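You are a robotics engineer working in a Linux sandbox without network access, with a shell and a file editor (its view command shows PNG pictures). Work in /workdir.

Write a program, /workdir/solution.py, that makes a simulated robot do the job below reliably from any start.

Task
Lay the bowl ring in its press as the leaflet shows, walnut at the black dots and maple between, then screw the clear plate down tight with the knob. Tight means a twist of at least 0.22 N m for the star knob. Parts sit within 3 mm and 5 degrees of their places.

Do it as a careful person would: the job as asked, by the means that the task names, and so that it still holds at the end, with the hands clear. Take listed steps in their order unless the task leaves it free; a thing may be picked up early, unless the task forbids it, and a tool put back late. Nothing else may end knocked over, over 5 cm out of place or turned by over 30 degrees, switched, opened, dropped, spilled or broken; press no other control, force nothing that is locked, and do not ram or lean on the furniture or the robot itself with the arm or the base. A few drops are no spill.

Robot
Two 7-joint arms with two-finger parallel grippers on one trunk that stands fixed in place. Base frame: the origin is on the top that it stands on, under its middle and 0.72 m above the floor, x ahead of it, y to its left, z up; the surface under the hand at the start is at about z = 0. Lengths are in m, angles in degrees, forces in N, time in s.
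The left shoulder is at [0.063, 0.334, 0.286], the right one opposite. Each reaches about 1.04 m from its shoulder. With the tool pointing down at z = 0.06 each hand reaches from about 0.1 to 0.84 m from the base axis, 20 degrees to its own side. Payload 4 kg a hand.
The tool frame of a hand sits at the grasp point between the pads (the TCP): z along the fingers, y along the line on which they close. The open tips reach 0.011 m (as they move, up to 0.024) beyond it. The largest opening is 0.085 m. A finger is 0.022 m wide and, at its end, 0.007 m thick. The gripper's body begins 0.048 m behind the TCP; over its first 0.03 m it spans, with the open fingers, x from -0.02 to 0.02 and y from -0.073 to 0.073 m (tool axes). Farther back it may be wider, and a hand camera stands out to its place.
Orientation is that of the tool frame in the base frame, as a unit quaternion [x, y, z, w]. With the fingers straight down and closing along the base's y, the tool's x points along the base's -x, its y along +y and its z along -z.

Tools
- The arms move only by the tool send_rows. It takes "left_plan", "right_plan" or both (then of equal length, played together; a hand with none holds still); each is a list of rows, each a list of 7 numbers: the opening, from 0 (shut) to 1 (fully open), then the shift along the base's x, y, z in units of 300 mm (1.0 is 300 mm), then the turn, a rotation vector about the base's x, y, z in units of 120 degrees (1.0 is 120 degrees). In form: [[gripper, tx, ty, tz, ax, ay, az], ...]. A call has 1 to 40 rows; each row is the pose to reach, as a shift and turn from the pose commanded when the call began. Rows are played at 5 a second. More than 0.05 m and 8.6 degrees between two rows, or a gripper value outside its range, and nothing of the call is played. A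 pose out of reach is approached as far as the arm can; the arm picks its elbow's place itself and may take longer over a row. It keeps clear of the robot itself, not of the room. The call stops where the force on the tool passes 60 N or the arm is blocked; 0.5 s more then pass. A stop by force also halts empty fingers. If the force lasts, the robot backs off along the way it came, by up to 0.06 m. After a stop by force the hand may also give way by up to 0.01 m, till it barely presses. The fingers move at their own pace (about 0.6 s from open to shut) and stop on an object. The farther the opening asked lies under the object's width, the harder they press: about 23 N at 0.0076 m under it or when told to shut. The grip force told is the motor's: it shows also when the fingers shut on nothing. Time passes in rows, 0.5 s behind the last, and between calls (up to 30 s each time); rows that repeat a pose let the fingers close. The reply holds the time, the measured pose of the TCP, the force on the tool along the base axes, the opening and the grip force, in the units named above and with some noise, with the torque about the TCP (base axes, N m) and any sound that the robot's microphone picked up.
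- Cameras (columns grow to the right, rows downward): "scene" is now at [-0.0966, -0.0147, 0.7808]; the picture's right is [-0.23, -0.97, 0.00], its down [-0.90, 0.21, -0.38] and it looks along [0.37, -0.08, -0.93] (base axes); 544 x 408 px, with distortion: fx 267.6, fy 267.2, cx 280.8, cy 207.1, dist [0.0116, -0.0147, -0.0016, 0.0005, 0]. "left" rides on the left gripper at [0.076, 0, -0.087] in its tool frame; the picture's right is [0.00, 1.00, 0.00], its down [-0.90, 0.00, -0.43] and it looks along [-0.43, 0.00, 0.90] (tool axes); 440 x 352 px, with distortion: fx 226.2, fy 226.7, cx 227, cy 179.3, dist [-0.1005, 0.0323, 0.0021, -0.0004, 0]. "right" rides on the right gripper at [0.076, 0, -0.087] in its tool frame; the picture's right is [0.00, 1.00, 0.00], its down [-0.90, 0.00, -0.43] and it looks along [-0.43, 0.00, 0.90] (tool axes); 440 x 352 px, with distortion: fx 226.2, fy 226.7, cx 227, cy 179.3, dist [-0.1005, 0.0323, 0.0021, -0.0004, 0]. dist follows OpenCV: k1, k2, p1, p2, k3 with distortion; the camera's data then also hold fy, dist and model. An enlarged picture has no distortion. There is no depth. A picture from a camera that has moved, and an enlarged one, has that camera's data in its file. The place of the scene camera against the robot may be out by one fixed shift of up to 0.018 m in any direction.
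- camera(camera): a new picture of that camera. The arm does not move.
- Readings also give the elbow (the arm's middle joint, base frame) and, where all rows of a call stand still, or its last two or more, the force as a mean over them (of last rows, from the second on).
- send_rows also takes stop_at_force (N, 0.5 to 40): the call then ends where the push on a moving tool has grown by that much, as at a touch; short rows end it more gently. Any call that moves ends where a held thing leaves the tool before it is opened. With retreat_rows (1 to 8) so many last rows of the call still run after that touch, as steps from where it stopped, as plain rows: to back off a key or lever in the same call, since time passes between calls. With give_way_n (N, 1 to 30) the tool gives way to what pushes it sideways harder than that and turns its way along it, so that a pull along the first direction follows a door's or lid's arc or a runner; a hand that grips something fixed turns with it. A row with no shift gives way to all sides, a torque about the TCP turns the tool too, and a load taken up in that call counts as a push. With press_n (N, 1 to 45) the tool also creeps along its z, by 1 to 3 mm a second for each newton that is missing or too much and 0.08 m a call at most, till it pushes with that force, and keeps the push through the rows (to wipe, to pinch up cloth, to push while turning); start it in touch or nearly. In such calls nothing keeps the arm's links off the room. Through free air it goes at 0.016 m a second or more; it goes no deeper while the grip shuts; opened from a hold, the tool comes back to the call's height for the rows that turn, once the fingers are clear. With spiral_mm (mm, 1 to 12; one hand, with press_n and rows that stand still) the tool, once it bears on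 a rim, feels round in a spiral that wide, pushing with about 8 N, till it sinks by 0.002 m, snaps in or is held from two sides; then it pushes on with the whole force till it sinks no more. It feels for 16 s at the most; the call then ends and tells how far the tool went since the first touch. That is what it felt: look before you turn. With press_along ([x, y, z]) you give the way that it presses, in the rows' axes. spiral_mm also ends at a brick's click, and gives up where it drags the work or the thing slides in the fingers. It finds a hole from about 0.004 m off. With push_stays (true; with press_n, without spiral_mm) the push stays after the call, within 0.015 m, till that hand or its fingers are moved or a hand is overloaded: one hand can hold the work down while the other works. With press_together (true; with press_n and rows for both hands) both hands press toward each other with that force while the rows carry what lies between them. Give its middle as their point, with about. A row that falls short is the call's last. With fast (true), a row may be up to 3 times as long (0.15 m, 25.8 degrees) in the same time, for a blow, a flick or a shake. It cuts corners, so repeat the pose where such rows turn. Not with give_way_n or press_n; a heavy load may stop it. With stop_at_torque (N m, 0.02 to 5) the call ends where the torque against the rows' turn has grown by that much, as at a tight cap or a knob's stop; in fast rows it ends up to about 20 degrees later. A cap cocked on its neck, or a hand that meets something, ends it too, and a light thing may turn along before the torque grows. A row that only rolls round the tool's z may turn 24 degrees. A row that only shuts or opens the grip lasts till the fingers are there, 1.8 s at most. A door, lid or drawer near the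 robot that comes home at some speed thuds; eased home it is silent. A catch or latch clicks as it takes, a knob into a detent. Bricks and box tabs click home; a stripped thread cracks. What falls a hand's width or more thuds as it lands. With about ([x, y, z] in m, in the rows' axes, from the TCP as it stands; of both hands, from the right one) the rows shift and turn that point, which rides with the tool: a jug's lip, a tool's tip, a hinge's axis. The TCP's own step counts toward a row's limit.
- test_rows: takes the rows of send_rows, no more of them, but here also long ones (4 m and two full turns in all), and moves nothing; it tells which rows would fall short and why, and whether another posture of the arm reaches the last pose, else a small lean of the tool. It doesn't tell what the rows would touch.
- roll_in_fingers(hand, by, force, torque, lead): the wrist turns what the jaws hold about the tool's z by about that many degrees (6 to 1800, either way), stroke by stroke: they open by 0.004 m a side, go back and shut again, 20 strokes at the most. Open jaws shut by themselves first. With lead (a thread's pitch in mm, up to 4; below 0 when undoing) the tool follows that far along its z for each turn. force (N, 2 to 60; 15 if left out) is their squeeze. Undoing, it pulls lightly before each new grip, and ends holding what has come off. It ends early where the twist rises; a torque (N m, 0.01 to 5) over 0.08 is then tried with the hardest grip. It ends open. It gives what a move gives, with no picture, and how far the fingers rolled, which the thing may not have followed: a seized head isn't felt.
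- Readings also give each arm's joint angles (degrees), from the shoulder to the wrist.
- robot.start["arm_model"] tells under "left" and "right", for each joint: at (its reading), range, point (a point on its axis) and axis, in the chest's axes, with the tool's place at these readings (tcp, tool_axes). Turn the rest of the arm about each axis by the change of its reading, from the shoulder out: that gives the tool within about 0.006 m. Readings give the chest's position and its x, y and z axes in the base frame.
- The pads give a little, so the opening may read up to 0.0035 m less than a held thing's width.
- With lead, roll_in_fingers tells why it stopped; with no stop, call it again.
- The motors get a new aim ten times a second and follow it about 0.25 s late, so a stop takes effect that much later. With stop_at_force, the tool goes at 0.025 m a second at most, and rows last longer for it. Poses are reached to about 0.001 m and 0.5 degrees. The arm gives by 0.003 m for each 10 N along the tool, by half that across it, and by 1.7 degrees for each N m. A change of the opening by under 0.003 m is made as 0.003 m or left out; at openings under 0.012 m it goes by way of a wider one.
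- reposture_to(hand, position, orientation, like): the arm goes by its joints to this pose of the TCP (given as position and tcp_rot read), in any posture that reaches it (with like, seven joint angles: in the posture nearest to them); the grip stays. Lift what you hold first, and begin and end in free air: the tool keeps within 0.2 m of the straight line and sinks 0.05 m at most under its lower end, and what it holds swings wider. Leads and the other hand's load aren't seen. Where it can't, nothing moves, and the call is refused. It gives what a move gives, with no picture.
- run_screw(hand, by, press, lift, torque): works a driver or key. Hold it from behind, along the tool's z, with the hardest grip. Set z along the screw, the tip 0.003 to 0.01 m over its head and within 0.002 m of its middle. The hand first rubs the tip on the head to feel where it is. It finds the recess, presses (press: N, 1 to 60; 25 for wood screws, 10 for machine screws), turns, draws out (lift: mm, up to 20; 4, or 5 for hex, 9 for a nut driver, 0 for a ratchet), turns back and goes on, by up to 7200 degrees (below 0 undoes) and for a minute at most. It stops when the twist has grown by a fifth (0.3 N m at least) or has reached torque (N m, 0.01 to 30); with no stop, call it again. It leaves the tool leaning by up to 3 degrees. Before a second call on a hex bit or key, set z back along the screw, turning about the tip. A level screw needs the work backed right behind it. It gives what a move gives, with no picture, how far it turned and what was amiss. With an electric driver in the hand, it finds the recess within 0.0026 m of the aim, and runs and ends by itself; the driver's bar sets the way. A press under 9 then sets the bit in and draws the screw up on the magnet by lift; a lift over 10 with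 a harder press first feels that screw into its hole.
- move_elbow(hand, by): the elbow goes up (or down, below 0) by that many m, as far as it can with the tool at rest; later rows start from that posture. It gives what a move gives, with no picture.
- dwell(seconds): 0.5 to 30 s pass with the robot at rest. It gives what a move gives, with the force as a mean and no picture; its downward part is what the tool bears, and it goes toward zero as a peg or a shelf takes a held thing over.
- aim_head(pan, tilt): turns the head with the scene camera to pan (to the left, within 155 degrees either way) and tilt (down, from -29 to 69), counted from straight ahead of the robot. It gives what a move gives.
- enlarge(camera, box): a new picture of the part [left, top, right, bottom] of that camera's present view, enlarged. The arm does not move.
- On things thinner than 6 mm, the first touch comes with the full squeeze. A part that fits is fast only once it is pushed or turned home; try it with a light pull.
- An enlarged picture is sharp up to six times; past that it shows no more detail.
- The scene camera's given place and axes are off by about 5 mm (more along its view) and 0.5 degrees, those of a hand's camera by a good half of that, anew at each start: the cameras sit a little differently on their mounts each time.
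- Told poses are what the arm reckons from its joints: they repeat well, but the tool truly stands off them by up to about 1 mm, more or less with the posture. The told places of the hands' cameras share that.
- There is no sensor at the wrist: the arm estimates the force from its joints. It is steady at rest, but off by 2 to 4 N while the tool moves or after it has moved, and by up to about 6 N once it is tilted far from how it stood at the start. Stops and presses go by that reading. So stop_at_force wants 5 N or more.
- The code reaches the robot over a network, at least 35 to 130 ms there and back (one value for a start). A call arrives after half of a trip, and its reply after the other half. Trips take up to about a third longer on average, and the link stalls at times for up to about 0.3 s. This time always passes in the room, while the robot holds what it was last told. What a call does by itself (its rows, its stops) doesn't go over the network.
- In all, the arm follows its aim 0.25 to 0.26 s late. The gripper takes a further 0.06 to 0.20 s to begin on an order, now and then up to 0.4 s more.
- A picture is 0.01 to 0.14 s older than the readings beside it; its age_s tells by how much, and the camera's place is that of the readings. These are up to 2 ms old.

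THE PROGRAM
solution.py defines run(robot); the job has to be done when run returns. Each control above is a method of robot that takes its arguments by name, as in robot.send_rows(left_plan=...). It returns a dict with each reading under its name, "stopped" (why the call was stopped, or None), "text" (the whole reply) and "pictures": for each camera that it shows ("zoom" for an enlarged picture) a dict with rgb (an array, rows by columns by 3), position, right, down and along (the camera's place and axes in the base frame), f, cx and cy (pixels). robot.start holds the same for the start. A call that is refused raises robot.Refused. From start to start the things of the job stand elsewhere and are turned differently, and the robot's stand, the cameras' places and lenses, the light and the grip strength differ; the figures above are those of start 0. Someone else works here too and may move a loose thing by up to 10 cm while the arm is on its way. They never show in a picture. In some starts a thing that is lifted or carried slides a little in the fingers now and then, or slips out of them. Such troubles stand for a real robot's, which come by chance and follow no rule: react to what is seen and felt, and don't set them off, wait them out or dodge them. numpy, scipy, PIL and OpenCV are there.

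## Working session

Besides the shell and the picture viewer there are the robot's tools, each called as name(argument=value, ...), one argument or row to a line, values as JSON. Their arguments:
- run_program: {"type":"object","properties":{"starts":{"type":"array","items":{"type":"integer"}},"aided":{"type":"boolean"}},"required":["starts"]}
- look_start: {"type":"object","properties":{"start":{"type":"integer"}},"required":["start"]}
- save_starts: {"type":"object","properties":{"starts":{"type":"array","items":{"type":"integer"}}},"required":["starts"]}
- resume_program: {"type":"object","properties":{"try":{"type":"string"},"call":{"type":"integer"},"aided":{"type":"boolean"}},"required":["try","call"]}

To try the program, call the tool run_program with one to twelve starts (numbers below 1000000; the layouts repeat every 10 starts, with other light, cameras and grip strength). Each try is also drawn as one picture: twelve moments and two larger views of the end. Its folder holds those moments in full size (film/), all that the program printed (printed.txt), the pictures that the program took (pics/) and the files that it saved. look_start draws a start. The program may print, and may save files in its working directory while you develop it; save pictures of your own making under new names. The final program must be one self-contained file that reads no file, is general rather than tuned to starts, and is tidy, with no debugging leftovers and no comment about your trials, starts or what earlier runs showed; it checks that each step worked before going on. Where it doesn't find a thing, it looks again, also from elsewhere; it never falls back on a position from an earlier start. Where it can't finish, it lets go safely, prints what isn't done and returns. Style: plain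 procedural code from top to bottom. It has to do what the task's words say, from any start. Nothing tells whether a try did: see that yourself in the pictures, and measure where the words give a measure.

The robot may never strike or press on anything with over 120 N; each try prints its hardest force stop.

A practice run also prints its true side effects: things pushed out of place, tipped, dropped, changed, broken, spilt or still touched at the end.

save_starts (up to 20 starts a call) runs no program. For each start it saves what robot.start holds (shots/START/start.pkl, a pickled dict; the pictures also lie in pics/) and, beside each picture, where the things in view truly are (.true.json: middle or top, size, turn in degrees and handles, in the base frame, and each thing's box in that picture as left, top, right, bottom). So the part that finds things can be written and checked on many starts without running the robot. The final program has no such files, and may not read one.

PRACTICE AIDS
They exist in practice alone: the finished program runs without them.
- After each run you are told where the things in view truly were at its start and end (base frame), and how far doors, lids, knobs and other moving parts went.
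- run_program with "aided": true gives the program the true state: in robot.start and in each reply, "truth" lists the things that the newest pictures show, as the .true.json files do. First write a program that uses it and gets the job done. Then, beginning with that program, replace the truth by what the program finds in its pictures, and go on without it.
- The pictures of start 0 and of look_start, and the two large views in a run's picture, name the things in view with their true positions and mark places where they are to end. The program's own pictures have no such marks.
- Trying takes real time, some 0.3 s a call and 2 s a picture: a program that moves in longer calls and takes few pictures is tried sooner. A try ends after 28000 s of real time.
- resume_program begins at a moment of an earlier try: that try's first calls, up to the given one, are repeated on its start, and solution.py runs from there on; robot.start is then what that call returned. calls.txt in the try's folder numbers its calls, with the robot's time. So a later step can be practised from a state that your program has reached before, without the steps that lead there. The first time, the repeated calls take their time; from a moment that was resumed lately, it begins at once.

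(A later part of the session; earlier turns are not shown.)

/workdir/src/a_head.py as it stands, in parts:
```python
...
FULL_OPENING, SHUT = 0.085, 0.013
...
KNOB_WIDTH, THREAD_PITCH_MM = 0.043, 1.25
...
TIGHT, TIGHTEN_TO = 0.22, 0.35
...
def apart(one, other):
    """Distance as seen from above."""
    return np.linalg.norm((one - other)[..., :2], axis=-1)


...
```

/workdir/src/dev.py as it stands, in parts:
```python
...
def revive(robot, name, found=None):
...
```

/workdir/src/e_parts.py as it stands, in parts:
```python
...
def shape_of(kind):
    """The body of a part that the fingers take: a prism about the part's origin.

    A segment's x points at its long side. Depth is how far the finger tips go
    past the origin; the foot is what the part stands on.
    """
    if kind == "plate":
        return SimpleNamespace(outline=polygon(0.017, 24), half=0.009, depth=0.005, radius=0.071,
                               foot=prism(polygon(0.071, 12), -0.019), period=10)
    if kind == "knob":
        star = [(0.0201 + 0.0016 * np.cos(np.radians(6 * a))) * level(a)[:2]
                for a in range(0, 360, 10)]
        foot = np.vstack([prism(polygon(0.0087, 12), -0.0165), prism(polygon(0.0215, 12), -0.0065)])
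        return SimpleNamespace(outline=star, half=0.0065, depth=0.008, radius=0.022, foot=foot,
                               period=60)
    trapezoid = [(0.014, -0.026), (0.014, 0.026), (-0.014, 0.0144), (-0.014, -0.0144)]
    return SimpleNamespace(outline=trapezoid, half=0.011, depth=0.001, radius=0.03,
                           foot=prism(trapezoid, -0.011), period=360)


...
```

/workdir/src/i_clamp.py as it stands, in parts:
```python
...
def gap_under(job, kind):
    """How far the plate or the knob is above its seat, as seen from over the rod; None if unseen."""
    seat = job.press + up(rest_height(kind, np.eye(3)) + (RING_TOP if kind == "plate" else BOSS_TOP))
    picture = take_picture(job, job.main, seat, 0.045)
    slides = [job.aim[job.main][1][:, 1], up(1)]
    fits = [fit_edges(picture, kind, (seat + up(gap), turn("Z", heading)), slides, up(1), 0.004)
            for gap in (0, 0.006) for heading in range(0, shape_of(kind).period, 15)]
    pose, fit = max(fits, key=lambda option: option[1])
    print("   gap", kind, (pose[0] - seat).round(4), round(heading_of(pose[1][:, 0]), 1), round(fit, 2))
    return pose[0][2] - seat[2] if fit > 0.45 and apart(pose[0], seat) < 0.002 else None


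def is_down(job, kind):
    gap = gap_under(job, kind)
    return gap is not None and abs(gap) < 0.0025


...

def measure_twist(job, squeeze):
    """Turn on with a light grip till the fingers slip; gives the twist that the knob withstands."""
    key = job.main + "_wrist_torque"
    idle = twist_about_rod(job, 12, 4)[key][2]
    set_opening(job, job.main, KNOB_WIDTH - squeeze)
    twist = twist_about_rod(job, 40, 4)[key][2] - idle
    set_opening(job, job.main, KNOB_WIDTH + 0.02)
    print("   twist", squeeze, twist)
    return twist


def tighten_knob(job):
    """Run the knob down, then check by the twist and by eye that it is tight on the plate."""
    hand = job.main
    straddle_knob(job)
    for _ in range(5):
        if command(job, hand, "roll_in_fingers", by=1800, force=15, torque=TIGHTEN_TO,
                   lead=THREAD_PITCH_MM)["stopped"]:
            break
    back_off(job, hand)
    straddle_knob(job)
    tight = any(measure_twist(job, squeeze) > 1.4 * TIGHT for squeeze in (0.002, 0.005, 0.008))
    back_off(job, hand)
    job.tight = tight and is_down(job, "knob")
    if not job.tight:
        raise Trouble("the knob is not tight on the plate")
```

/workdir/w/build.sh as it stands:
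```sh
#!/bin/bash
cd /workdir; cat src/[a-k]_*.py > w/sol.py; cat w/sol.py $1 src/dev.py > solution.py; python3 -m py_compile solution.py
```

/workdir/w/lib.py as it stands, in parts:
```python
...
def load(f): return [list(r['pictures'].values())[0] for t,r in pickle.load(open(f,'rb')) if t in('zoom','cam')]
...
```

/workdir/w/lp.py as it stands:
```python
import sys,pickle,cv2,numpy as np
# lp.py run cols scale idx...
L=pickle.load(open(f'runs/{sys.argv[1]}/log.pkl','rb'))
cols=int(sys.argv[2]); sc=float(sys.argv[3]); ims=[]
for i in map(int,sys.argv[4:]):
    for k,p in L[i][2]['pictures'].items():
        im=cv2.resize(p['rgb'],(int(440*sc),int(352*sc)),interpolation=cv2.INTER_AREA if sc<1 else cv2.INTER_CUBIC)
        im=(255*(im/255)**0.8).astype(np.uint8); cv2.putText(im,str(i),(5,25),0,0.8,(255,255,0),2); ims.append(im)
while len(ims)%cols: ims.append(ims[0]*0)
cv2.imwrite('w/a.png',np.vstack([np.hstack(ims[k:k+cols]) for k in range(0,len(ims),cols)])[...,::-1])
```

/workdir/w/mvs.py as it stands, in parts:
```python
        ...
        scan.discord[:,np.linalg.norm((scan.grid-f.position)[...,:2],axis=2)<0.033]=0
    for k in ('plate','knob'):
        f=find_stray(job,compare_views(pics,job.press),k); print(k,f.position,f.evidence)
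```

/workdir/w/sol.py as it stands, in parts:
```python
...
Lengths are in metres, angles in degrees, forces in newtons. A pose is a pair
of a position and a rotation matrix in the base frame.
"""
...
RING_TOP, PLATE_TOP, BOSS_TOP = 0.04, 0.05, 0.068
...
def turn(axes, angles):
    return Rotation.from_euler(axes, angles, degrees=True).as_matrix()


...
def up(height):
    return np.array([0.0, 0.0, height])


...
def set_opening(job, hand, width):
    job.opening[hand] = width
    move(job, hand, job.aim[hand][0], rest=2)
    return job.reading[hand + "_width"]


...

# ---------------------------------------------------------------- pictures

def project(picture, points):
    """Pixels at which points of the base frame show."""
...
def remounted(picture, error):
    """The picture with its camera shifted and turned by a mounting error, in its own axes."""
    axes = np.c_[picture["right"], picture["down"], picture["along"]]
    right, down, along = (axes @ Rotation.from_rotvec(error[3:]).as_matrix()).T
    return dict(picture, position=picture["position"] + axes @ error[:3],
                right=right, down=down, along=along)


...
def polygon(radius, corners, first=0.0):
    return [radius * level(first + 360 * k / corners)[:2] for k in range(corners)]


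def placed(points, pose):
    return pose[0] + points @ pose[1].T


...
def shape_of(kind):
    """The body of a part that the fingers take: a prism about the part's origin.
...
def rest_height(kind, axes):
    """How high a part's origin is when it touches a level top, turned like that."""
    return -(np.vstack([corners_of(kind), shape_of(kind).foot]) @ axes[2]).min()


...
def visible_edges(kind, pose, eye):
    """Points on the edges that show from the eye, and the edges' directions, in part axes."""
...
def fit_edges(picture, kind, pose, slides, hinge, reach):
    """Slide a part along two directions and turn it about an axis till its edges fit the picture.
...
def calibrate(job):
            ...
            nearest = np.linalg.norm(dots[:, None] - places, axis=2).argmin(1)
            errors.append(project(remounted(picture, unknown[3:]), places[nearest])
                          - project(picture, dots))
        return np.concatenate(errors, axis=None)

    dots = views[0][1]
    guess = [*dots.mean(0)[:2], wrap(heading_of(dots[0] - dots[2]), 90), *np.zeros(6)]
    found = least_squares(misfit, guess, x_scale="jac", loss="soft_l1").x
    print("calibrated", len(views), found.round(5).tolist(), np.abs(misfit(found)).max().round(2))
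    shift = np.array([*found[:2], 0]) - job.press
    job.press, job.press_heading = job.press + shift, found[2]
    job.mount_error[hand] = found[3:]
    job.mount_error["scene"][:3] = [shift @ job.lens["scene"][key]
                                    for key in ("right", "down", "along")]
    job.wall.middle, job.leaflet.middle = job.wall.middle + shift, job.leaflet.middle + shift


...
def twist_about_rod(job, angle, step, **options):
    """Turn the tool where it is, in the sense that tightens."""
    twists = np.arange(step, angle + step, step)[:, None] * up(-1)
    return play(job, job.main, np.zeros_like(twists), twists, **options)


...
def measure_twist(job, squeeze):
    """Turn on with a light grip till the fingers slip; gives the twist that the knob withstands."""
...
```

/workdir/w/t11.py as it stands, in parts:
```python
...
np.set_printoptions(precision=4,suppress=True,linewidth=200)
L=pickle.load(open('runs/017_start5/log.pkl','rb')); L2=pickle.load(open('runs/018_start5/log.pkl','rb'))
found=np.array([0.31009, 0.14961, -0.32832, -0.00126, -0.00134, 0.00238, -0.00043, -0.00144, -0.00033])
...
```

```bash
cd /workdir; cat > src/x8.py <<'EOF'


def run(robot):
    job = revive(robot, '017_start5')
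    job.laid = set(range(8)); job.plate_on = True; job.knob_on = True
    hand = job.main
    def show(tag):
        r = robot._r.camera(camera=hand)
        t = [t for t in r.get('truth') or [] if 'knob' in t['name'] or 'plate' in t['name']]
        print('>>', tag, job.reading[hand + '_wrist_torque'], job.reading[hand + '_grip_force'], [(x['yaw'], x['foot_top_z']) for x in t])
    show('open')
    for squeeze in (0.002, 0.005):
        measure_twist(job, squeeze); show(squeeze)
    for k in range(3):
        twist_about_rod(job, 12, 4); show('idle')
        set_opening(job, hand, SHUT); show('shut')
        r = twist_about_rod(job, 30, 3, stop_at_torque=0.55); show('stop')
        set_opening(job, hand, KNOB_WIDTH + 0.02); show('open')
    for k in range(2):
        measure_twist(job, 0.03); show('full')
EOF
w/build.sh src/x8.py
```

```text
(no output)
```

resume_program(
  try="021_start5",
  call=541,
  aided=true,
)

```text
start 5: the program crashed; ended at 1269 s after 4 calls; force stops 0; side effects: br knob is still touched; picture: runs/022_start5/film.png
truly, at the start (base frame, m): walnut segment middle [0.454, 0.139, 0.011], turned 50.0 degrees; maple segment middle [0.16, -0.042, 0.011], turned -91.0 degrees; walnut segment middle [0.446, -0.12, 0.011], turned -165.0 degrees; maple segment middle [0.135, 0.232, 0.011], turned 1.0 degrees; walnut segment middle [0.319, 0.309, 0.011], turned 18.0 degrees; maple segment middle [0.109, -0.115, 0.011], turned -87.0 degrees; walnut segment middle [0.357, 0.035, 0.011], turned 149.0 degrees; maple segment middle [0.154, 0.165, 0.011], turned -129.0 degrees; press plate middle [0.356, 0.444, 0.014], turned 109.0 degrees; star knob middle [0.454, 0.02, 0.012], turned 125.0 degrees; bowl ring leaflet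 middle [0.622, 0.121, 0.133], turned -96.0 degrees; long walnut strip middle [0.57, 0.65, 0.011], turned -22.0 degrees
truly, at the end (base frame, m): walnut segment middle [0.36, 0.15, 0.029], turned -90.0 degrees; maple segment middle [0.275, 0.115, 0.029], turned 135.0 degrees; walnut segment middle [0.26, 0.15, 0.029], turned 90.0 degrees; maple segment middle [0.275, 0.186, 0.029], turned 45.0 degrees; walnut segment middle [0.311, 0.2, 0.029], turned 0.0 degrees; maple segment middle [0.346, 0.115, 0.029], turned -135.0 degrees; walnut segment middle [0.309, 0.1, 0.029], turned 180.0 degrees; maple segment middle [0.345, 0.186, 0.029], turned -45.0 degrees; press plate middle [0.31, 0.149, 0.054], turned 41.0 degrees; star knob middle [0.31, 0.15, 0.08], turned -105.0 degrees; bowl ring leaflet middle [0.622, 0.121, 0.133], turned -96.0 degrees
>> open [0.15, -0.51, -0.08] 0.1 [(41.0, [0.04, 0.068]), (-102.0, [0.068, 0.091])]
   #1 send_ 1266.3s r [0.3098, 0.1495, 0.0982] [-2.0, -0.1, 1.4] 0.0623 0.0 [63, 43, 1, 83, -1, 53, 116]
   #2 send_ 1267.7s r [0.3098, 0.1497, 0.0983] [-1.4, 1.0, 1.5] 0.0423 29.7 [63, 42, 1, 83, -1, 53, 116]
   #3 send_ 1268.9s r [0.31, 0.1497, 0.0982] [-3.2, -2.7, 1.2] 0.0452 2.2 [65, 42, 4, 83, -4, 53, 104] stopped in row 4 (right hand): the held thing left the tool; the commanded pose is now the measured one
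real 8
Traceback (most recent call last):
  File "solution.py", line 1604, in run
    _run(p)
    ~~~~^^^
  File "solution.py", line 1570, in run
    measure_twist(job, squeeze); show(squeeze)
    ~~~~~~~~~~~~~^^^^^^^^^^^^^^
  File "solution.py", line 1456, in measure_twist
    twist = twist_about_rod(job, 40, 4)[key][2] - idle
            ~~~~~~~~~~~~~~~^^^^^^^^^^^^
  File "solution.py", line 1395, in twist_about_rod
    return play(job, job.main, np.zeros_like(twists), twists, **options)
  File "solution.py", line 301, in play
    return command(job, hand, "send_rows", aim, **options)
  File "solution.py", line 282, in command
    raise Trouble(stopped)
<run_path>.Trouble: stopped in row 4 (right hand): the held thing left the tool; the commanded pose is now the measured one
```

```bash
cd /workdir; cat > src/x8.py <<'EOF'


def run(robot):
    job = revive(robot, '017_start5')
    job.laid = set(range(8)); job.plate_on = True; job.knob_on = True
    hand = job.main
    def show(tag):
        r = robot._r.camera(camera=hand)
        t = [t for t in r.get('truth') or [] if 'knob' in t['name'] or 'plate' in t['name']]
        print('>>', tag, job.reading[hand + '_wrist_torque'], job.reading[hand + '_grip_force'], [(x['yaw'], x['foot_top_z']) for x in t])
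    show('open')
    for lim in (0.3, 0.4, 0.5, 0.5, 0.6, 0.6, 2, 2):
        twist_about_rod(job, 9, 3); show('idle')
        set_opening(job, hand, SHUT); show('shut')
        r = twist_about_rod(job, 30, 3, stop_at_torque=lim); show(f'stop {lim}')
        set_opening(job, hand, KNOB_WIDTH + 0.02); show('open')
EOF
w/build.sh src/x8.py
```

```text
(no output)
```

resume_program(
  try="021_start5",
  call=541,
  aided=true,
)

```text
start 5: the program ran to its end; ended at 1315 s after 65 calls; force stops 0; side effects: none; picture: runs/023_start5/film.png
truly, at the start (base frame, m): walnut segment middle [0.454, 0.139, 0.011], turned 50.0 degrees; maple segment middle [0.16, -0.042, 0.011], turned -91.0 degrees; walnut segment middle [0.446, -0.12, 0.011], turned -165.0 degrees; maple segment middle [0.135, 0.232, 0.011], turned 1.0 degrees; walnut segment middle [0.319, 0.309, 0.011], turned 18.0 degrees; maple segment middle [0.109, -0.115, 0.011], turned -87.0 degrees; walnut segment middle [0.357, 0.035, 0.011], turned 149.0 degrees; maple segment middle [0.154, 0.165, 0.011], turned -129.0 degrees; press plate middle [0.356, 0.444, 0.014], turned 109.0 degrees; star knob middle [0.454, 0.02, 0.012], turned 125.0 degrees; bowl ring leaflet middle [0.622, 0.121, 0.133], turned -96.0 degrees; long walnut strip middle [0.57, 0.65, 0.011], turned -22.0 degrees
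truly, at the end (base frame, m): walnut segment middle [0.36, 0.15, 0.029], turned -91.0 degrees; maple segment middle [0.274, 0.115, 0.029], turned 135.0 degrees; walnut segment middle [0.26, 0.15, 0.029], turned 89.0 degrees; maple segment middle [0.276, 0.186, 0.029], turned 44.0 degrees; walnut segment middle [0.311, 0.2, 0.029], turned 0.0 degrees; maple segment middle [0.345, 0.115, 0.029], turned -135.0 degrees; walnut segment middle [0.309, 0.1, 0.029], turned 180.0 degrees; maple segment middle [0.345, 0.186, 0.029], turned -45.0 degrees; press plate middle [0.31, 0.149, 0.054], turned 41.0 degrees; star knob middle [0.31, 0.15, 0.079], turned -120.0 degrees; bowl ring leaflet middle [0.622, 0.121, 0.133], turned -96.0 degrees
9, 83, -8, 54, 80]
>> open [0.05, -0.53, -0.03] 0.1 [(41.0, [0.04, 0.068]), (-110.0, [0.068, 0.091])]
   #21 send_ 1293.5s r [0.3085, 0.1515, 0.0989] [-2.7, 0.5, 1.0] 0.0632 0.1 [69, 43, 11, 83, -9, 54, 72]
>> idle [-0.09, -0.4, 0.01] 0.1 [(41.0, [0.04, 0.068]), (-110.0, [0.068, 0.091])]
   #22 send_ 1295.1s r [0.3087, 0.1517, 0.0989] [-3.3, 0.2, 3.1] 0.0429 31.0 [69, 43, 11, 83, -9, 54, 72]
>> shut [-0.25, -0.29, 0.11] 31.0 [(41.0, [0.04, 0.068]), (-110.0, [0.068, 0.091])]
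   #23 send_ 1297.5s r [0.3094, 0.152, 0.099] [-1.6, 0.6, 2.0] 0.0415 27.2 [70, 43, 14, 83, -12, 54, 60] stopped in row 7 (right hand): the torque grew by the amount asked; the commanded pose is now the measured one
>> stop 0.6 [0.16, -0.59, -0.46] 27.2 [(41.0, [0.04, 0.068]), (-112.0, [0.068, 0.091])]
   #24 send_ 1298.9s r [0.3094, 0.152, 0.099] [-2.6, 0.0, 2.5] 0.0635 0.1 [70, 43, 14, 83, -12, 54, 60]
>> open [0.08, -0.54, -0.05] 0.1 [(41.0, [0.04, 0.068]), (-112.0, [0.068, 0.091])]
   #25 send_ 1300.1s r [0.3085, 0.1524, 0.0992] [-1.0, 0.4, 1.3] 0.0635 0.0 [72, 43, 16, 83, -14, 54, 52]
>> idle [-0.01, -0.23, 0.07] 0.0 [(41.0, [0.04, 0.068]), (-112.0, [0.068, 0.091])]
   #26 send_ 1301.9s r [0.3096, 0.1522, 0.0992] [-1.6, 0.2, 1.2] 0.0429 30.9 [72, 43, 16, 83, -14, 54, 52]
>> shut [0.13, -0.79, -0.05] 30.9 [(41.0, [0.04, 0.068]), (-112.0, [0.068, 0.091])]
   #27 send_ 1304.5s r [0.3107, 0.1524, 0.0995] [1.2, 2.1, 1.4] 0.042 28.8 [76, 44, 24, 83, -20, 55, 29]
>> stop 2 [-0.1, -0.47, 0.63] 28.8 [(41.0, [0.04, 0.068]), (-116.0, [0.068, 0.091])]
   #28 send_ 1306.6s r [0.3107, 0.1524, 0.0994] [-2.7, 0.6, 1.4] 0.0635 0.0 [76, 44, 24, 83, -20, 55, 29]
>> open [-0.08, -0.53, 0.01] 0.0 [(41.0, [0.04, 0.068]), (-116.0, [0.068, 0.091])]
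   #29 send_ 1307.8s r [0.3093, 0.1518, 0.0989] [-2.5, -1.0, 0.6] 0.0635 0.1 [78, 44, 27, 84, -22, 56, 19]
>> idle [0.08, -0.4, 0.06] 0.1 [(41.0, [0.04, 0.068]), (-116.0, [0.068, 0.091])]
   #30 send_ 1309.4s r [0.3104, 0.1511, 0.099] [-0.1, -2.2, 1.2] 0.0429 31.1 [78, 44, 27, 84, -22, 56, 19]
>> shut [-0.11, -0.74, -0.38] 31.1 [(41.0, [0.04, 0.068]), (-116.0, [0.068, 0.091])]
   #31 send_ 1312.0s r [0.3119, 0.1512, 0.0993] [3.0, -5.1, 0.8] 0.0423 31.0 [82, 46, 35, 83, -28, 58, -3]
>> stop 2 [0.37, -0.34, 0.73] 31.0 [(41.0, [0.04, 0.068]), (-120.0, [0.068, 0.091])]
   #32 send_ 1314.5s r [0.3119, 0.1512, 0.0992] [-1.8, -2.0, 0.5] 0.0632 0.0 [82, 46, 35, 83, -28, 58, -3]
>> open [0.32, -0.37, -0.04] 0.0 [(41.0, [0.04, 0.068]), (-120.0, [0.068, 0.091])]
real 108
```

```bash
cd /workdir; grep -E '^>> (stop|open)|stopped' runs/023_start5/printed.txt | cut -c1-200
```

```text
>> open [0.15, -0.51, -0.08] 0.1 [(41.0, [0.04, 0.068]), (-102.0, [0.068, 0.091])]
   #3 send_ 1268.7s r [0.31, 0.1496, 0.0985] [-3.3, -0.9, 0.0] 0.0415 31.2 [63, 42, 1, 83, -1, 53, 115] stopped in row 3 (right hand): the torque grew by the amount asked; the commanded pose is now th
>> stop 0.3 [0.6, -0.56, -0.3] 31.2 [(41.0, [0.04, 0.068]), (-107.0, [0.068, 0.091])]
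>> open [0.23, -0.45, -0.01] 0.1 [(41.0, [0.04, 0.068]), (-107.0, [0.068, 0.091])]
   #7 send_ 1274.5s r [0.3095, 0.1501, 0.0985] [-2.3, -0.5, -0.7] 0.0429 30.5 [64, 42, 3, 83, -2, 53, 107] stopped in row 2 (right hand): the torque grew by the amount asked; the commanded pose is now
>> stop 0.4 [0.21, -0.57, -0.48] 30.5 [(41.0, [0.04, 0.068]), (-109.0, [0.068, 0.091])]
>> open [0.24, -0.49, -0.03] 0.1 [(41.0, [0.04, 0.068]), (-109.0, [0.068, 0.091])]
   #11 send_ 1279.8s r [0.309, 0.1506, 0.0983] [-2.2, -3.2, 1.1] 0.0429 31.9 [65, 43, 5, 83, -4, 53, 98] stopped in row 3 (right hand): the torque grew by the amount asked; the commanded pose is now t
>> stop 0.5 [0.86, -0.32, -0.52] 31.9 [(41.0, [0.04, 0.068]), (-107.0, [0.068, 0.091])]
>> open [0.33, -0.17, -0.08] 0.0 [(41.0, [0.04, 0.068]), (-107.0, [0.068, 0.091])]
   #15 send_ 1285.1s r [0.3085, 0.151, 0.0984] [-2.0, -1.1, 2.6] 0.0415 31.0 [67, 43, 7, 83, -6, 54, 88] stopped in row 3 (right hand): the torque grew by the amount asked; the commanded pose is now t
>> stop 0.5 [0.06, -0.07, -0.48] 31.0 [(41.0, [0.04, 0.068]), (-109.0, [0.068, 0.091])]
>> open [0.49, -0.43, -0.09] 0.1 [(41.0, [0.04, 0.068]), (-109.0, [0.068, 0.091])]
   #19 send_ 1290.8s r [0.3086, 0.1513, 0.0987] [-3.7, -1.0, 1.1] 0.0429 31.2 [68, 43, 9, 83, -8, 54, 80] stopped in row 2 (right hand): the torque grew by the amount asked; the commanded pose is now 
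>> stop 0.6 [0.44, -0.88, -0.38] 31.2 [(41.0, [0.04, 0.068]), (-110.0, [0.068, 0.091])]
>> open [0.05, -0.53, -0.03] 0.1 [(41.0, [0.04, 0.068]), (-110.0, [0.068, 0.091])]
   #23 send_ 1297.5s r [0.3094, 0.152, 0.099] [-1.6, 0.6, 2.0] 0.0415 27.2 [70, 43, 14, 83, -12, 54, 60] stopped in row 7 (right hand): the torque grew by the amount asked; the commanded pose is now t
>> stop 0.6 [0.16, -0.59, -0.46] 27.2 [(41.0, [0.04, 0.068]), (-112.0, [0.068, 0.091])]
>> open [0.08, -0.54, -0.05] 0.1 [(41.0, [0.04, 0.068]), (-112.0, [0.068, 0.091])]
>> stop 2 [-0.1, -0.47, 0.63] 28.8 [(41.0, [0.04, 0.068]), (-116.0, [0.068, 0.091])]
>> open [-0.08, -0.53, 0.01] 0.0 [(41.0, [0.04, 0.068]), (-116.0, [0.068, 0.091])]
>> stop 2 [0.37, -0.34, 0.73] 31.0 [(41.0, [0.04, 0.068]), (-120.0, [0.068, 0.091])]
>> open [0.32, -0.37, -0.04] 0.0 [(41.0, [0.04, 0.068]), (-120.0, [0.068, 0.091])]
```

```bash
cd /workdir; head -8 runs/021_start5/printed.txt | cut -c1-200; python3 w/lp.py 021_start5 2 1.6 1 37 45 60
```

```text
   #1 enlarge 
   gap plate [-0.0007 -0.0004  0.0002] -1.2 0.48
True
grasp knob right 0 [0.94 0.34 0.  ] 0.043 True 0.0 0.1
   #2 send_ 1016.7s r [0.3102, 0.1497, 0.1247] [-1.5, -2.0, -1.2] 0.0557 0.0 [61, 41, -2, 81, 1, 57, 56]
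   #3 repos 1018.3s r [0.4542, 0.0191, 0.1252] [-2.6, -1.8, -0.6] 0.0557 0.0 [40, 39, -1, 85, 0, 55, 68]
   #4 enlarge 
   look right knob [0.454 0.017] ('knob', array([0.4534, 0.0194, 0.0165]), np.float64(-85.0), array([0., 0., 1.]), np.float64(0.78), [('knob', 0.32), ('knob', 0.72), ('knob', 0.71), ('knob', 0.67)])
```

View /workdir/w/a.png

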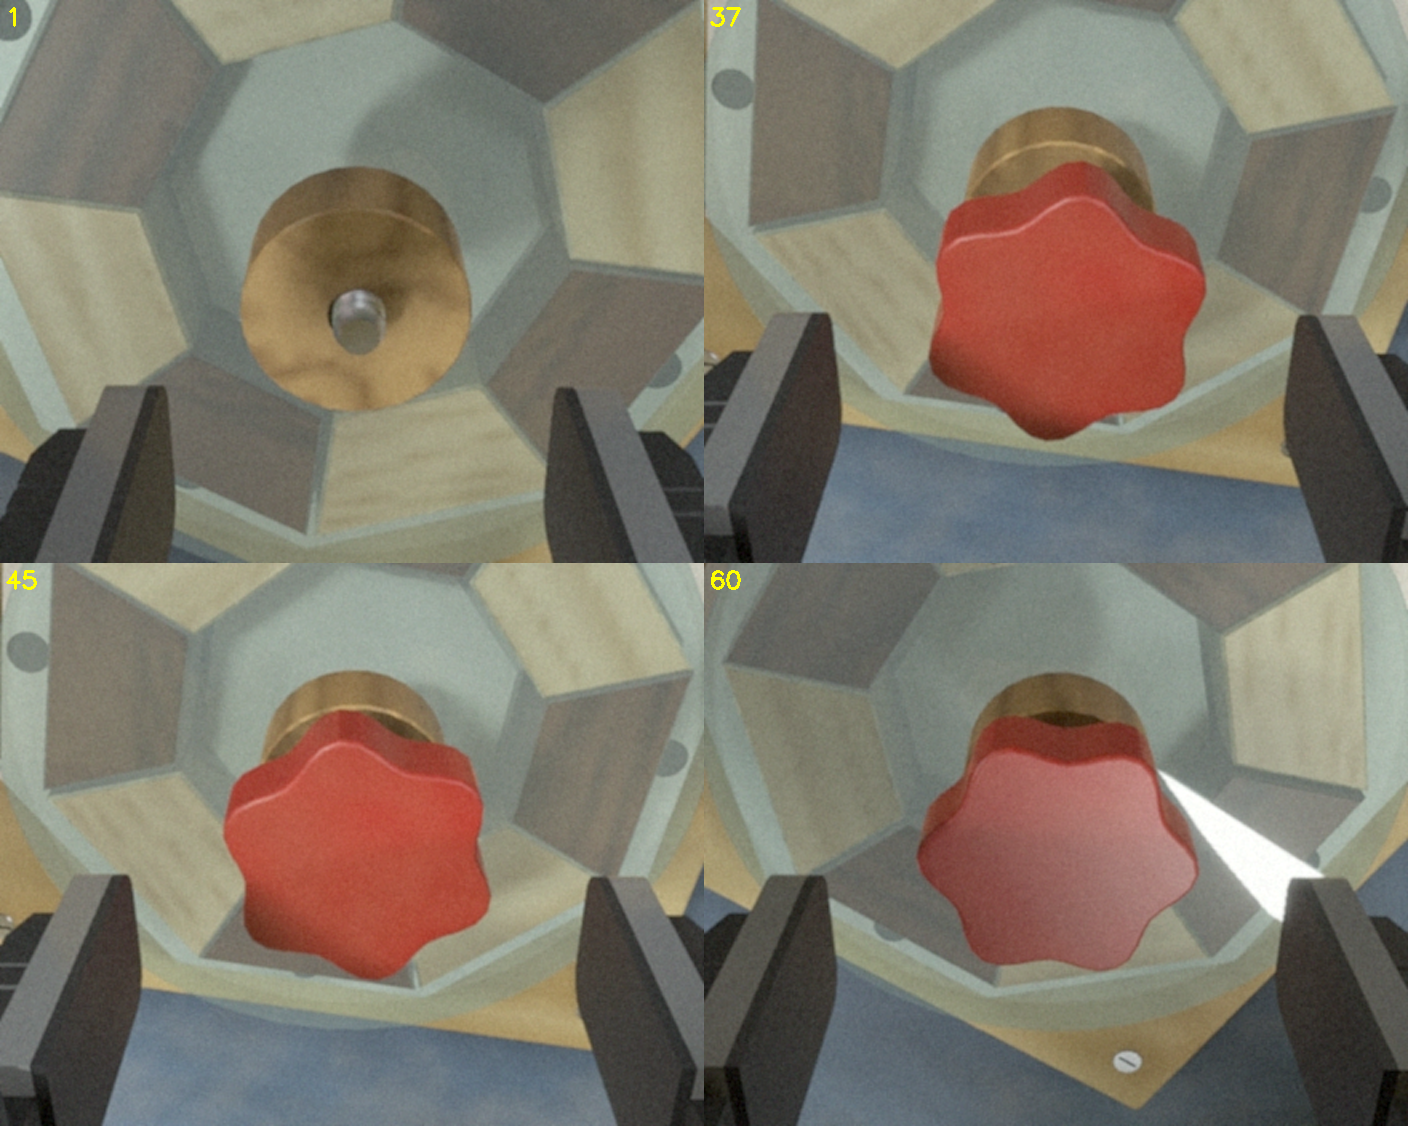

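```bash
cd /workdir; cat > w/t14.py <<'EOF'
import sys,pickle,cv2,numpy as np
sys.path.insert(0,'w')
from sol import *
L0=pickle.load(open('runs/017_start5/log.pkl','rb'))
line=[l for l in open('runs/017_start5/printed.txt') if l.startswith('calibrated')][0]
found=np.array(eval(line[line.index('['):line.index(']')+1])); print(found)
press=np.array([*found[:2],0]); del L0
L=pickle.load(open('runs/021_start5/log.pkl','rb'))
ims=[]
for i,kind in ((1,'plate'),(45,'knob'),(60,'knob'),(37,'knob')):
    pic=remounted(L[i][2]['pictures']['zoom'],found[3:])
    seat=press+up(rest_height(kind,np.eye(3))+(RING_TOP if kind=='plate' else BOSS_TOP))
    slides=[pic['right'],up(1)]
    fits=[fit_edges(pic,kind,(seat+up(g),turn('Z',h)),slides,up(1),0.004) for g in (0,0.006) for h in range(0,shape_of(kind).period,15)]
    print(kind,[(np.round((p[0]-seat)[2],4),round(f,2)) for p,f in fits])
    pose,fit=max(fits,key=lambda o:o[1])
    im=cv2.resize(pic['rgb'],None,fx=2,fy=2,interpolation=cv2.INTER_CUBIC)
    for ps,c in (((seat,pose[1]),(0,255,0)),(pose,(0,0,255))):
        pts,_=visible_edges(kind,ps,pic['position'])
        for u,v in project(pic,placed(pts,ps)): cv2.circle(im,(int(2*u+.5),int(2*v+.5)),1,c,-1)
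    ims.append(im[100:620,180:700])
cv2.imwrite('w/a.png',np.vstack([np.hstack(ims[:2]),np.hstack(ims[2:])])[...,::-1])
EOF
python3 w/t14.py
```

```text
[ 0.31009  0.14961 -0.32832 -0.00126 -0.00134  0.00238 -0.00043 -0.00144
 -0.00033]
plate [(np.float64(0.0002), np.float64(0.47)), (np.float64(0.0002), np.float64(0.48))]
knob [(np.float64(-0.0019), np.float64(0.6)), (np.float64(-0.002), np.float64(0.69)), (np.float64(-0.002), np.float64(0.69)), (np.float64(-0.0047), np.float64(0.43)), (np.float64(-0.0002), np.float64(0.49)), (np.float64(-0.0002), np.float64(0.55)), (np.float64(-0.0002), np.float64(0.55)), (np.float64(0.0009), np.float64(0.4))]
knob [(np.float64(-0.0006), np.float64(0.67)), (np.float64(-0.0006), np.float64(0.65)), (np.float64(0.0014), np.float64(0.39)), (np.float64(-0.0006), np.float64(0.65)), (np.float64(-0.0002), np.float64(0.66)), (np.float64(-0.0002), np.float64(0.64)), (np.float64(0.0014), np.float64(0.39)), (np.float64(-0.0002), np.float64(0.64))]
knob [(np.float64(0.0042), np.float64(0.68)), (np.float64(0.0042), np.float64(0.68)), (np.float64(0.0018), np.float64(0.4)), (np.float64(0.0043), np.float64(0.58)), (np.float64(0.0042), np.float64(0.68)), (np.float64(0.0042), np.float64(0.68)), (np.float64(0.0057), np.float64(0.4)), (np.float64(0.0043), np.float64(0.58))]
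```

View /workdir/w/a.png

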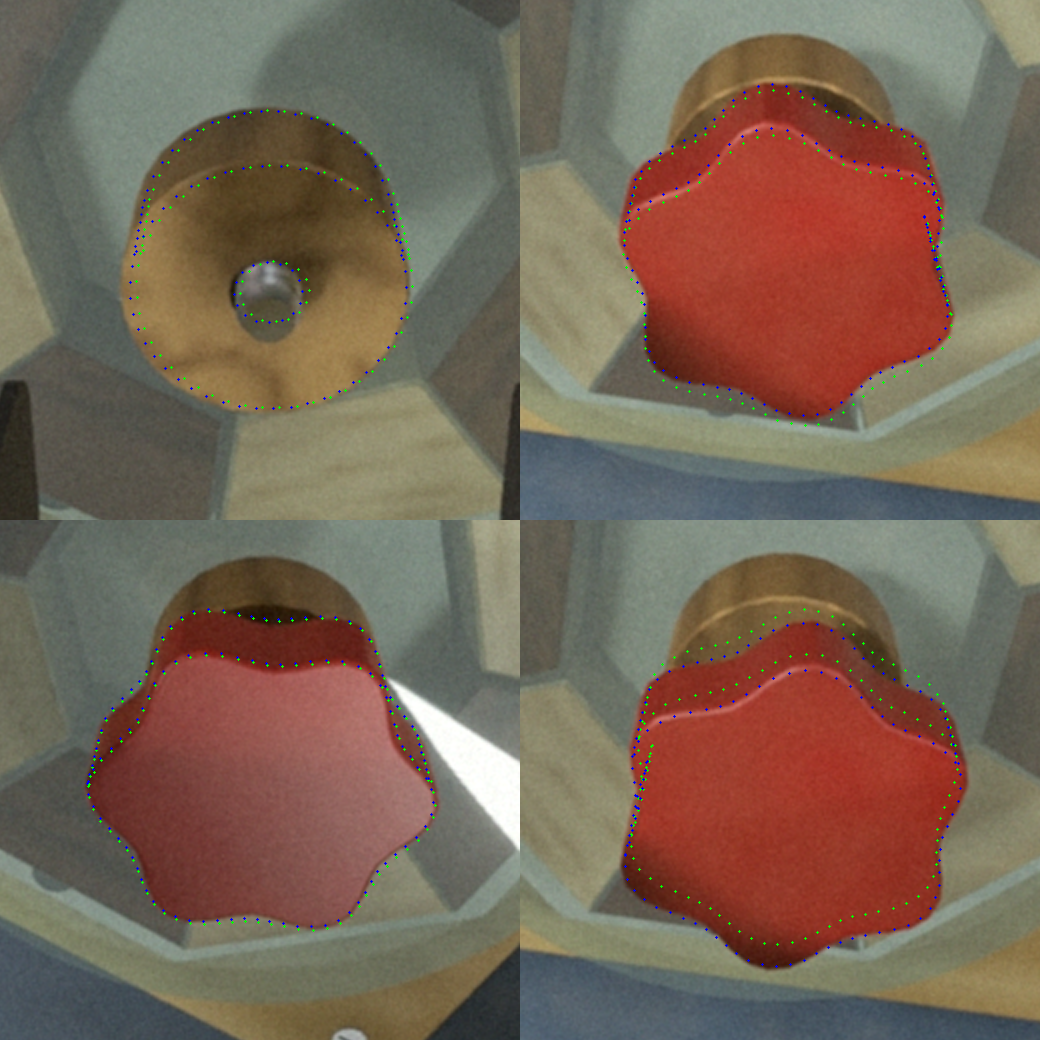

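```bash
cd /workdir; cat > w/t15.py <<'EOF'
import sys,pickle,cv2,numpy as np
sys.path.insert(0,'w')
import sol
from sol import *
found=np.array([0.31009,0.14961,-0.32832,-0.00126,-0.00134,0.00238,-0.00043,-0.00144,-0.00033])
press=np.array([*found[:2],0])
L=pickle.load(open('runs/021_start5/log.pkl','rb'))
L7=pickle.load(open('runs/017_start5/log.pkl','rb'))
so=sol.shape_of
cases=[(remounted(L[1][2]['pictures']['zoom'],found[3:]),press+up(0.059),True)]
lines=open('runs/017_start5/printed.txt').read().split('\n')
for k,l in enumerate(lines):
    if 'look right plate' in l or 'look right maple' in l and "('plate'" in l:
        print(lines[k-1][:30],l[:150])
        try:
            i=int(lines[k-1].split()[0][1:]); p=np.array(eval(l[l.index('array(')+6:l.index('])')+1]))
            cases.append((remounted(L7[i][2]['pictures']['zoom'],found[3:]),p,False))
        except Exception as e: print(e)
for r in (0.0165,0.017,0.0175,0.018,0.0185):
    def sh(kind,r=r):
        s=so(kind)
        if kind=='plate': s.outline=polygon(r,24)
        return s
    sol.shape_of=sh
    out=[]
    for pic,seat,v in cases:
        p,f=fit_edges(pic,'plate',(seat,np.eye(3)),[pic['right'],up(1)] if v else np.eye(3)[:2],up(1),0.004)
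        out.append((np.round(p[0]-seat,4),round(float(f),2)))
    print(r,out)
EOF
python3 w/t15.py
```

```text
   #483 enlarge     look right plate [('plate', array([ 0.371, -0.061]))]Traceback (most recent call last):
  File "/workdir/w/t15.py", line 27, in <module>
    p,f=fit_edges(pic,'plate',(seat,np.eye(3)),[pic['right'],up(1)] if v else np.eye(3)[:2],up(1),0.004)
        ~~~~~~~~~^^^^^^^^^^^^^^^^^^^^^^^^^^^^^^^^^^^^^^^^^^^^^^^^^^^^^^^^^^^^^^^^^^^^^^^^^^^^^^^^^^^^^^^
  File "/workdir/w/sol.py", line 706, in fit_edges
    scale = picture["f"] / ((pose[0] - picture["position"]) @ picture["along"])
                             ~~~~~~~~^~~~~~~~~~~~~~~~~~~~~
ValueError: operands could not be broadcast together with shapes (2,) (3,) 
```

```bash
cd /workdir; sed -i 's/cases.append((remounted(L7\[i\]\[2\]\[.pictures.\]\[.zoom.\],found\[3:\]),p,False))/cases.append((remounted(L7[i][2]["pictures"]["zoom"],found[3:]),np.r_[p[:2],0.019],False))/' w/t15.py; python3 w/t15.py
```

```text
   #483 enlarge     look right plate [('plate', array([ 0.371, -0.061]))]
0.0165 [(array([0.0002, 0.0001, 0.    ]), 0.38), (array([-0.0014,  0.0034,  0.    ]), 0.55)]
0.017 [(array([-0.0007, -0.0004,  0.0002]), 0.47), (array([-0.0014,  0.0032,  0.    ]), 0.64)]
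0.0175 [(array([-0.001 , -0.0006,  0.0004]), 0.6), (array([-0.0014,  0.003 ,  0.    ]), 0.7)]
0.018 [(array([-0.001 , -0.0006, -0.    ]), 0.57), (array([-0.0012,  0.0026,  0.    ]), 0.7)]
0.0185 [(array([-0.0009, -0.0005, -0.0012]), 0.4), (array([-0.0012,  0.0024,  0.    ]), 0.67)]
```

```bash
cd /workdir; python3 - <<'EOF'
import re
def sub(f,a,b):
    s=open(f).read(); assert s.count(a)==1,(f,a,s.count(a)); open(f,'w').write(s.replace(a,b))
sub('src/e_parts.py','polygon(0.017, 24)','polygon(0.0177, 24)')
sub('src/i_clamp.py','if fit > 0.45 and apart(pose[0], seat) < 0.002 else None','if fit > 0.42 and apart(pose[0], seat) < 0.003 else None')
sub('src/i_clamp.py','return gap is not None and abs(gap) < 0.0025','return gap is not None and gap < 0.003')
sub('src/i_clamp.py','''def measure_twist(job, squeeze):
    """Turn on with a light grip till the fingers slip; gives the twist that the knob withstands."""
    key = job.main + "_wrist_torque"
    idle = twist_about_rod(job, 12, 4)[key][2]
    set_opening(job, job.main, KNOB_WIDTH - squeeze)
    twist = twist_about_rod(job, 40, 4)[key][2] - idle
    set_opening(job, job.main, KNOB_WIDTH + 0.02)
    print("   twist", squeeze, twist)
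    return twist
''','''def measure_twist(job):
    """Turn the knob on till the fingers slip on it; gives the twist that it withstands."""
    key = job.main + "_wrist_torque"
    idle = twist_about_rod(job, 12, 4)[key][2]
    set_opening(job, job.main, SHUT)
    try:
        twist = twist_about_rod(job, 40, 4)[key][2] - idle
        print("   twist", twist)
        return twist
    finally:
        set_opening(job, job.main, KNOB_WIDTH + 0.02)
''')
sub('src/i_clamp.py','any(measure_twist(job, squeeze) > 1.4 * TIGHT for squeeze in (0.002, 0.005, 0.008))','any(measure_twist(job) > 1.5 * TIGHT for _ in range(3))')
EOF
w/build.sh src/x0.py
```

```text
(no output)
```

run_program(
  starts=[0,1],
)

```text
start 0: the program ran to its end; ended at 583 s after 307 calls; force stops 0; side effects: none; picture: runs/024_start0/film.png
truly, at the start (base frame, m): walnut segment middle [0.196, -0.292, 0.011], turned 161.0 degrees; walnut segment middle [0.061, -0.243, 0.011], turned 77.0 degrees; maple segment middle [0.131, 0.01, 0.011], turned 30.0 degrees; walnut segment middle [0.208, -0.005, 0.011], turned 155.0 degrees; maple segment middle [0.36, -0.16, 0.011], turned -85.0 degrees; walnut segment middle [0.313, -0.268, 0.011], turned 72.0 degrees; maple segment middle [0.283, 0.102, 0.011], turned -153.0 degrees; press plate middle [0.197, 0.231, 0.014], turned -89.0 degrees; long maple strip middle [0.46, -0.65, 0.011], turned 18.0 degrees; bowl ring leaflet middle [0.528, -0.143, 0.133], turned -102.0 degrees
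truly, at the end (base frame, m): walnut segment middle [0.209, -0.1, 0.029], turned 0.0 degrees; maple segment middle [0.245, -0.186, 0.029], turned -135.0 degrees; walnut segment middle [0.21, -0.201, 0.029], turned -180.0 degrees; maple segment middle [0.175, -0.115, 0.029], turned 45.0 degrees; walnut segment middle [0.26, -0.15, 0.029], turned -90.0 degrees; maple segment middle [0.245, -0.115, 0.029], turned -45.0 degrees; walnut segment middle [0.159, -0.15, 0.029], turned 90.0 degrees; maple segment middle [0.175, -0.186, 0.029], turned 135.0 degrees; press plate middle [0.232, 0.078, 0.014], turned -169.0 degrees; star knob middle [0.146, -0.403, 0.012], turned -71.0 degrees
0.1359] [-0.4, 0.7, -3.2] 0.0347 23.1 [69, 53, 0, 52, 0, 73, -51]
   #285 camera 
Mishap: there is no room to put the plate down.
   #286 send_ 534.5s r [0.2821, 0.2707, 0.1359] [-0.4, 0.8, -3.1] 0.0347 22.8 [69, 53, 0, 52, 0, 73, -51]
   #287 camera 
Mishap: there is no room to put the plate down.
   #288 send_ 535.4s r [0.2821, 0.2707, 0.1359] [-0.4, 0.7, -3.1] 0.0347 23.0 [69, 53, 0, 52, 0, 73, -51]
   #289 camera 
Mishap: there is no room to put the plate down.
   #290 send_ 536.3s r [0.2821, 0.2707, 0.1359] [-0.4, 0.8, -3.1] 0.0347 22.6 [69, 53, 0, 52, 0, 73, -51]
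   #291 camera 
Mishap: there is no room to put the plate down.
Giving up: the plate is not on; the knob is not tight.
   #292 send_ 537.2s r [0.2821, 0.2707, 0.1359] [-0.5, 0.7, -3.1] 0.0347 22.7 [69, 53, 0, 52, 0, 73, -51]
   #293 camera 
Mishap: there is no room to put the plate down.
   #294 repos 541.7s r [0.3717, -0.1191, 0.275] [-1.1, 1.1, -3.2] 0.0347 23.5 [84, 18, 67, 101, -18, 72, -23]
   #295 repos 546.6s r [0.1217, -0.5251, 0.2435] [0.9, 1.0, -3.1] 0.0347 23.2 [-9, -19, 47, 129, 15, 64, -10]
   #296 repos 550.8s r [0.0595, -0.6927, 0.268] [-0.3, 0.6, -3.4] 0.0347 22.7 [-87, 9, 3, 103, 0, 67, 0]
   #297 send_ 551.6s r [0.0597, -0.6925, 0.268] [-0.4, 0.7, -3.3] 0.0347 23.0 [-87, 9, 3, 103, 0, 67, 0]
   #298 camera 
   set aside at [0.23  0.08  0.019] [0. 0. 1.]
   #299 repos 557.1s r [0.236, -0.3122, 0.2153] [-1.1, -0.9, -3.1] 0.0347 22.5 [-41, -14, -35, 134, -10, 57, -87]
   #300 repos 562.6s r [0.2303, 0.0804, 0.1358] [1.8, -0.6, -2.5] 0.0347 23.1 [67, 29, 0, 101, 0, 48, -129]
   #301 send_ 564.0s r [0.2301, 0.0797, 0.0571] [0.1, 0.8, -2.9] 0.0347 22.9 [68, 37, 0, 106, 0, 36, -129]
   #302 send_ 565.8s r [0.2305, 0.0802, 0.038] [0.3, 0.5, -2.5] 0.0347 22.8 [68, 39, 1, 106, -1, 33, -129] stopped in row 2 (right hand): the force on the tool changed by as much as was asked; the commanded pose now lies on the row's line, as far along as the tool got
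   #303 send_ 567.1s r [0.2305, 0.0802, 0.038] [0.7, 0.4, -1.0] 0.0468 0.0 [68, 39, 1, 106, -1, 33, -129]
   #304 send_ 568.7s r [0.2297, 0.0802, 0.125] [-0.1, 0.4, -2.8] 0.0464 0.2 [68, 30, 1, 102, -1, 47, -129]
   #305 repos 570.5s r [0.1725, 0.0926, 0.233] [-0.3, -0.6, -3.8] 0.0464 0.1 [88, 21, 19, 94, -7, 65, -112]
   #306 repos 574.8s r [0.2732, -0.3707, 0.1901] [0.1, -0.3, 0.1] 0.0464 0.0 [72, -17, 70, 135, 20, 52, -42]
   #307 repos 582.6s r [0.0598, -0.6924, 0.2678] [0.9, 0.9, -0.7] 0.0464 0.1 [-85, 9, 5, 103, -1, 66, 1]
real 600

start 1: the program ran to its end; ended at 911 s after 351 calls; force stops 0; side effects: none; picture: runs/024_start1/film.png
truly, at the start (base frame, m): walnut segment middle [0.275, 0.289, 0.011], turned 66.0 degrees; maple segment middle [0.281, -0.292, 0.011], turned 94.0 degrees; walnut segment middle [0.422, -0.138, 0.011], turned 170.0 degrees; maple segment middle [0.141, 0.246, 0.011], turned 109.0 degrees; walnut segment middle [0.437, 0.367, 0.011], turned 90.0 degrees; maple segment middle [0.165, 0.037, 0.011], turned 1.0 degrees; walnut segment middle [0.235, -0.06, 0.011], turned -107.0 degrees; maple segment middle [0.444, 0.289, 0.011], turned 17.0 degrees; press plate middle [0.175, 0.51, 0.014], turned -102.0 degrees; star knob middle [0.166, -0.187, 0.012], turned 175.0 degrees; bowl ring leaflet middle [0.62, 0.011, 0.133], turned -85.0 degrees; long walnut strip middle [0.57, 0.65, 0.011], turned -22.0 degrees
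truly, at the end (base frame, m): walnut segment middle [0.36, 0.151, 0.029], turned -90.0 degrees; maple segment middle [0.346, 0.116, 0.029], turned -135.0 degrees; walnut segment middle [0.311, 0.1, 0.029], turned 180.0 degrees; maple segment middle [0.275, 0.115, 0.029], turned 135.0 degrees; walnut segment middle [0.26, 0.151, 0.029], turned 90.0 degrees; maple segment middle [0.345, 0.186, 0.029], turned -45.0 degrees; walnut segment middle [0.311, 0.2, 0.029], turned 0.0 degrees; maple segment middle [0.276, 0.186, 0.029], turned 45.0 degrees; press plate middle [0.31, 0.151, 0.054], turned 142.0 degrees; star knob middle [0.31, 0.15, 0.079], turned 72.0 degrees
, -44, 70, -119]
   #330 send_ 710.8s r [0.31, 0.1509, 0.1254] [0.0, 0.1, -0.3] 0.0637 0.0 [92, 51, 58, 82, -44, 70, -119]
   #331 repos 720.2s r [0.265, 0.1931, 0.1417] [0.2, 0.6, 1.5] 0.0637 0.0 [85, 44, 31, 76, -23, 65, 51]
   #332 repos 724.8s r [0.3104, 0.1508, 0.1249] [0.1, 0.3, 0.4] 0.0637 0.0 [62, 41, 0, 81, 0, 58, 127]
   #333 enlarge 
   gap knob [-0.      0.0002  0.0046] 45.0 0.71
   #334 send_ 726.7s r [0.3103, 0.151, 0.1049] [0.3, 0.3, 0.2] 0.0637 0.1 [62, 42, 0, 82, 0, 55, 127]
   #335 roll_ 793.1s r [0.31, 0.1503, 0.1021] [0.8, 0.1, 0.8] 0.0637 0.1 [83, 46, 38, 84, -31, 60, -157] fingers rolled: 1030.0 strokes: 6 [0.1, 0.12, 0.09]
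   #336 roll_ 854.0s r [0.3094, 0.1513, 0.0998] [0.4, -0.2, 1.3] 0.0637 0.1 [83, 46, 37, 84, -30, 59, -169] fingers rolled: 730.0 strokes: 5 [0.17, 0.14, 0.09]
   #337 roll_ 877.6s r [0.3101, 0.1504, 0.1002] [0.0, 0.2, 0.6] 0.0637 0.0 [54, 44, -15, 82, 13, 55, -1] fingers rolled: 38.0 strokes: 2 stopped: the twist at the wrist rose to the torque asked for [0.09, 0.05, 0.1]
   #338 send_ 878.6s r [0.3096, 0.1503, 0.1248] [0.8, -0.6, 0.3] 0.0634 0.0 [53, 42, -15, 81, 12, 58, -1]
   #339 send_ 879.9s r [0.3096, 0.1503, 0.1245] [0.7, -0.6, 0.3] 0.0634 0.0 [53, 42, -15, 81, 12, 58, -1]
   #340 repos 887.1s r [0.3101, 0.1511, 0.1246] [1.6, 0.5, 0.9] 0.0637 0.0 [61, 41, -1, 81, 1, 57, 126]
   #341 enlarge 
   gap knob [-0.      0.0002 -0.0012] 47.0 0.71
   #342 send_ 889.2s r [0.3102, 0.1508, 0.0993] [0.3, 0.2, 1.5] 0.0634 0.0 [61, 43, -2, 82, 2, 54, 125]
   #343 send_ 890.5s r [0.3105, 0.1513, 0.0994] [0.2, 0.8, 0.3] 0.0637 0.1 [63, 43, 1, 82, -1, 54, 116]
   #344 send_ 892.1s r [0.3104, 0.1502, 0.099] [1.4, -1.2, 3.1] 0.0419 25.6 [63, 43, 1, 82, -1, 54, 116]
   #345 send_ 894.7s r [0.3095, 0.1507, 0.0991] [0.7, -4.9, 1.1] 0.0422 25.9 [69, 43, 11, 83, -9, 54, 84]
   twist 0.89
   #346 send_ 896.1s r [0.3106, 0.1509, 0.0991] [0.5, -0.9, 1.7] 0.0634 0.1 [69, 43, 12, 82, -10, 54, 83]
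   #347 send_ 897.1s r [0.3102, 0.151, 0.1252] [0.3, 0.4, -0.6] 0.0634 0.1 [69, 41, 12, 81, -9, 58, 82]
   #348 enlarge 
   gap knob [-0.0001 -0.0001 -0.0019] 10.9 0.68
The ring is laid and the plate is screwed down tight.
   #349 repos 901.0s r [0.3644, -0.2157, 0.2665] [-0.1, 0.1, 1.1] 0.0634 0.1 [82, 9, 71, 110, -9, 66, 43]
   #350 repos 908.6s r [0.1079, -0.6463, 0.1466] [1.3, -0.1, 1.2] 0.0634 0.1 [-70, 15, 13, 123, -5, 42, 25]
   #351 repos 910.7s r [0.0595, -0.6925, 0.2683] [-0.4, 0.1, 1.3] 0.0634 0.0 [-88, 9, 2, 103, 0, 66, 0]
real 887
```

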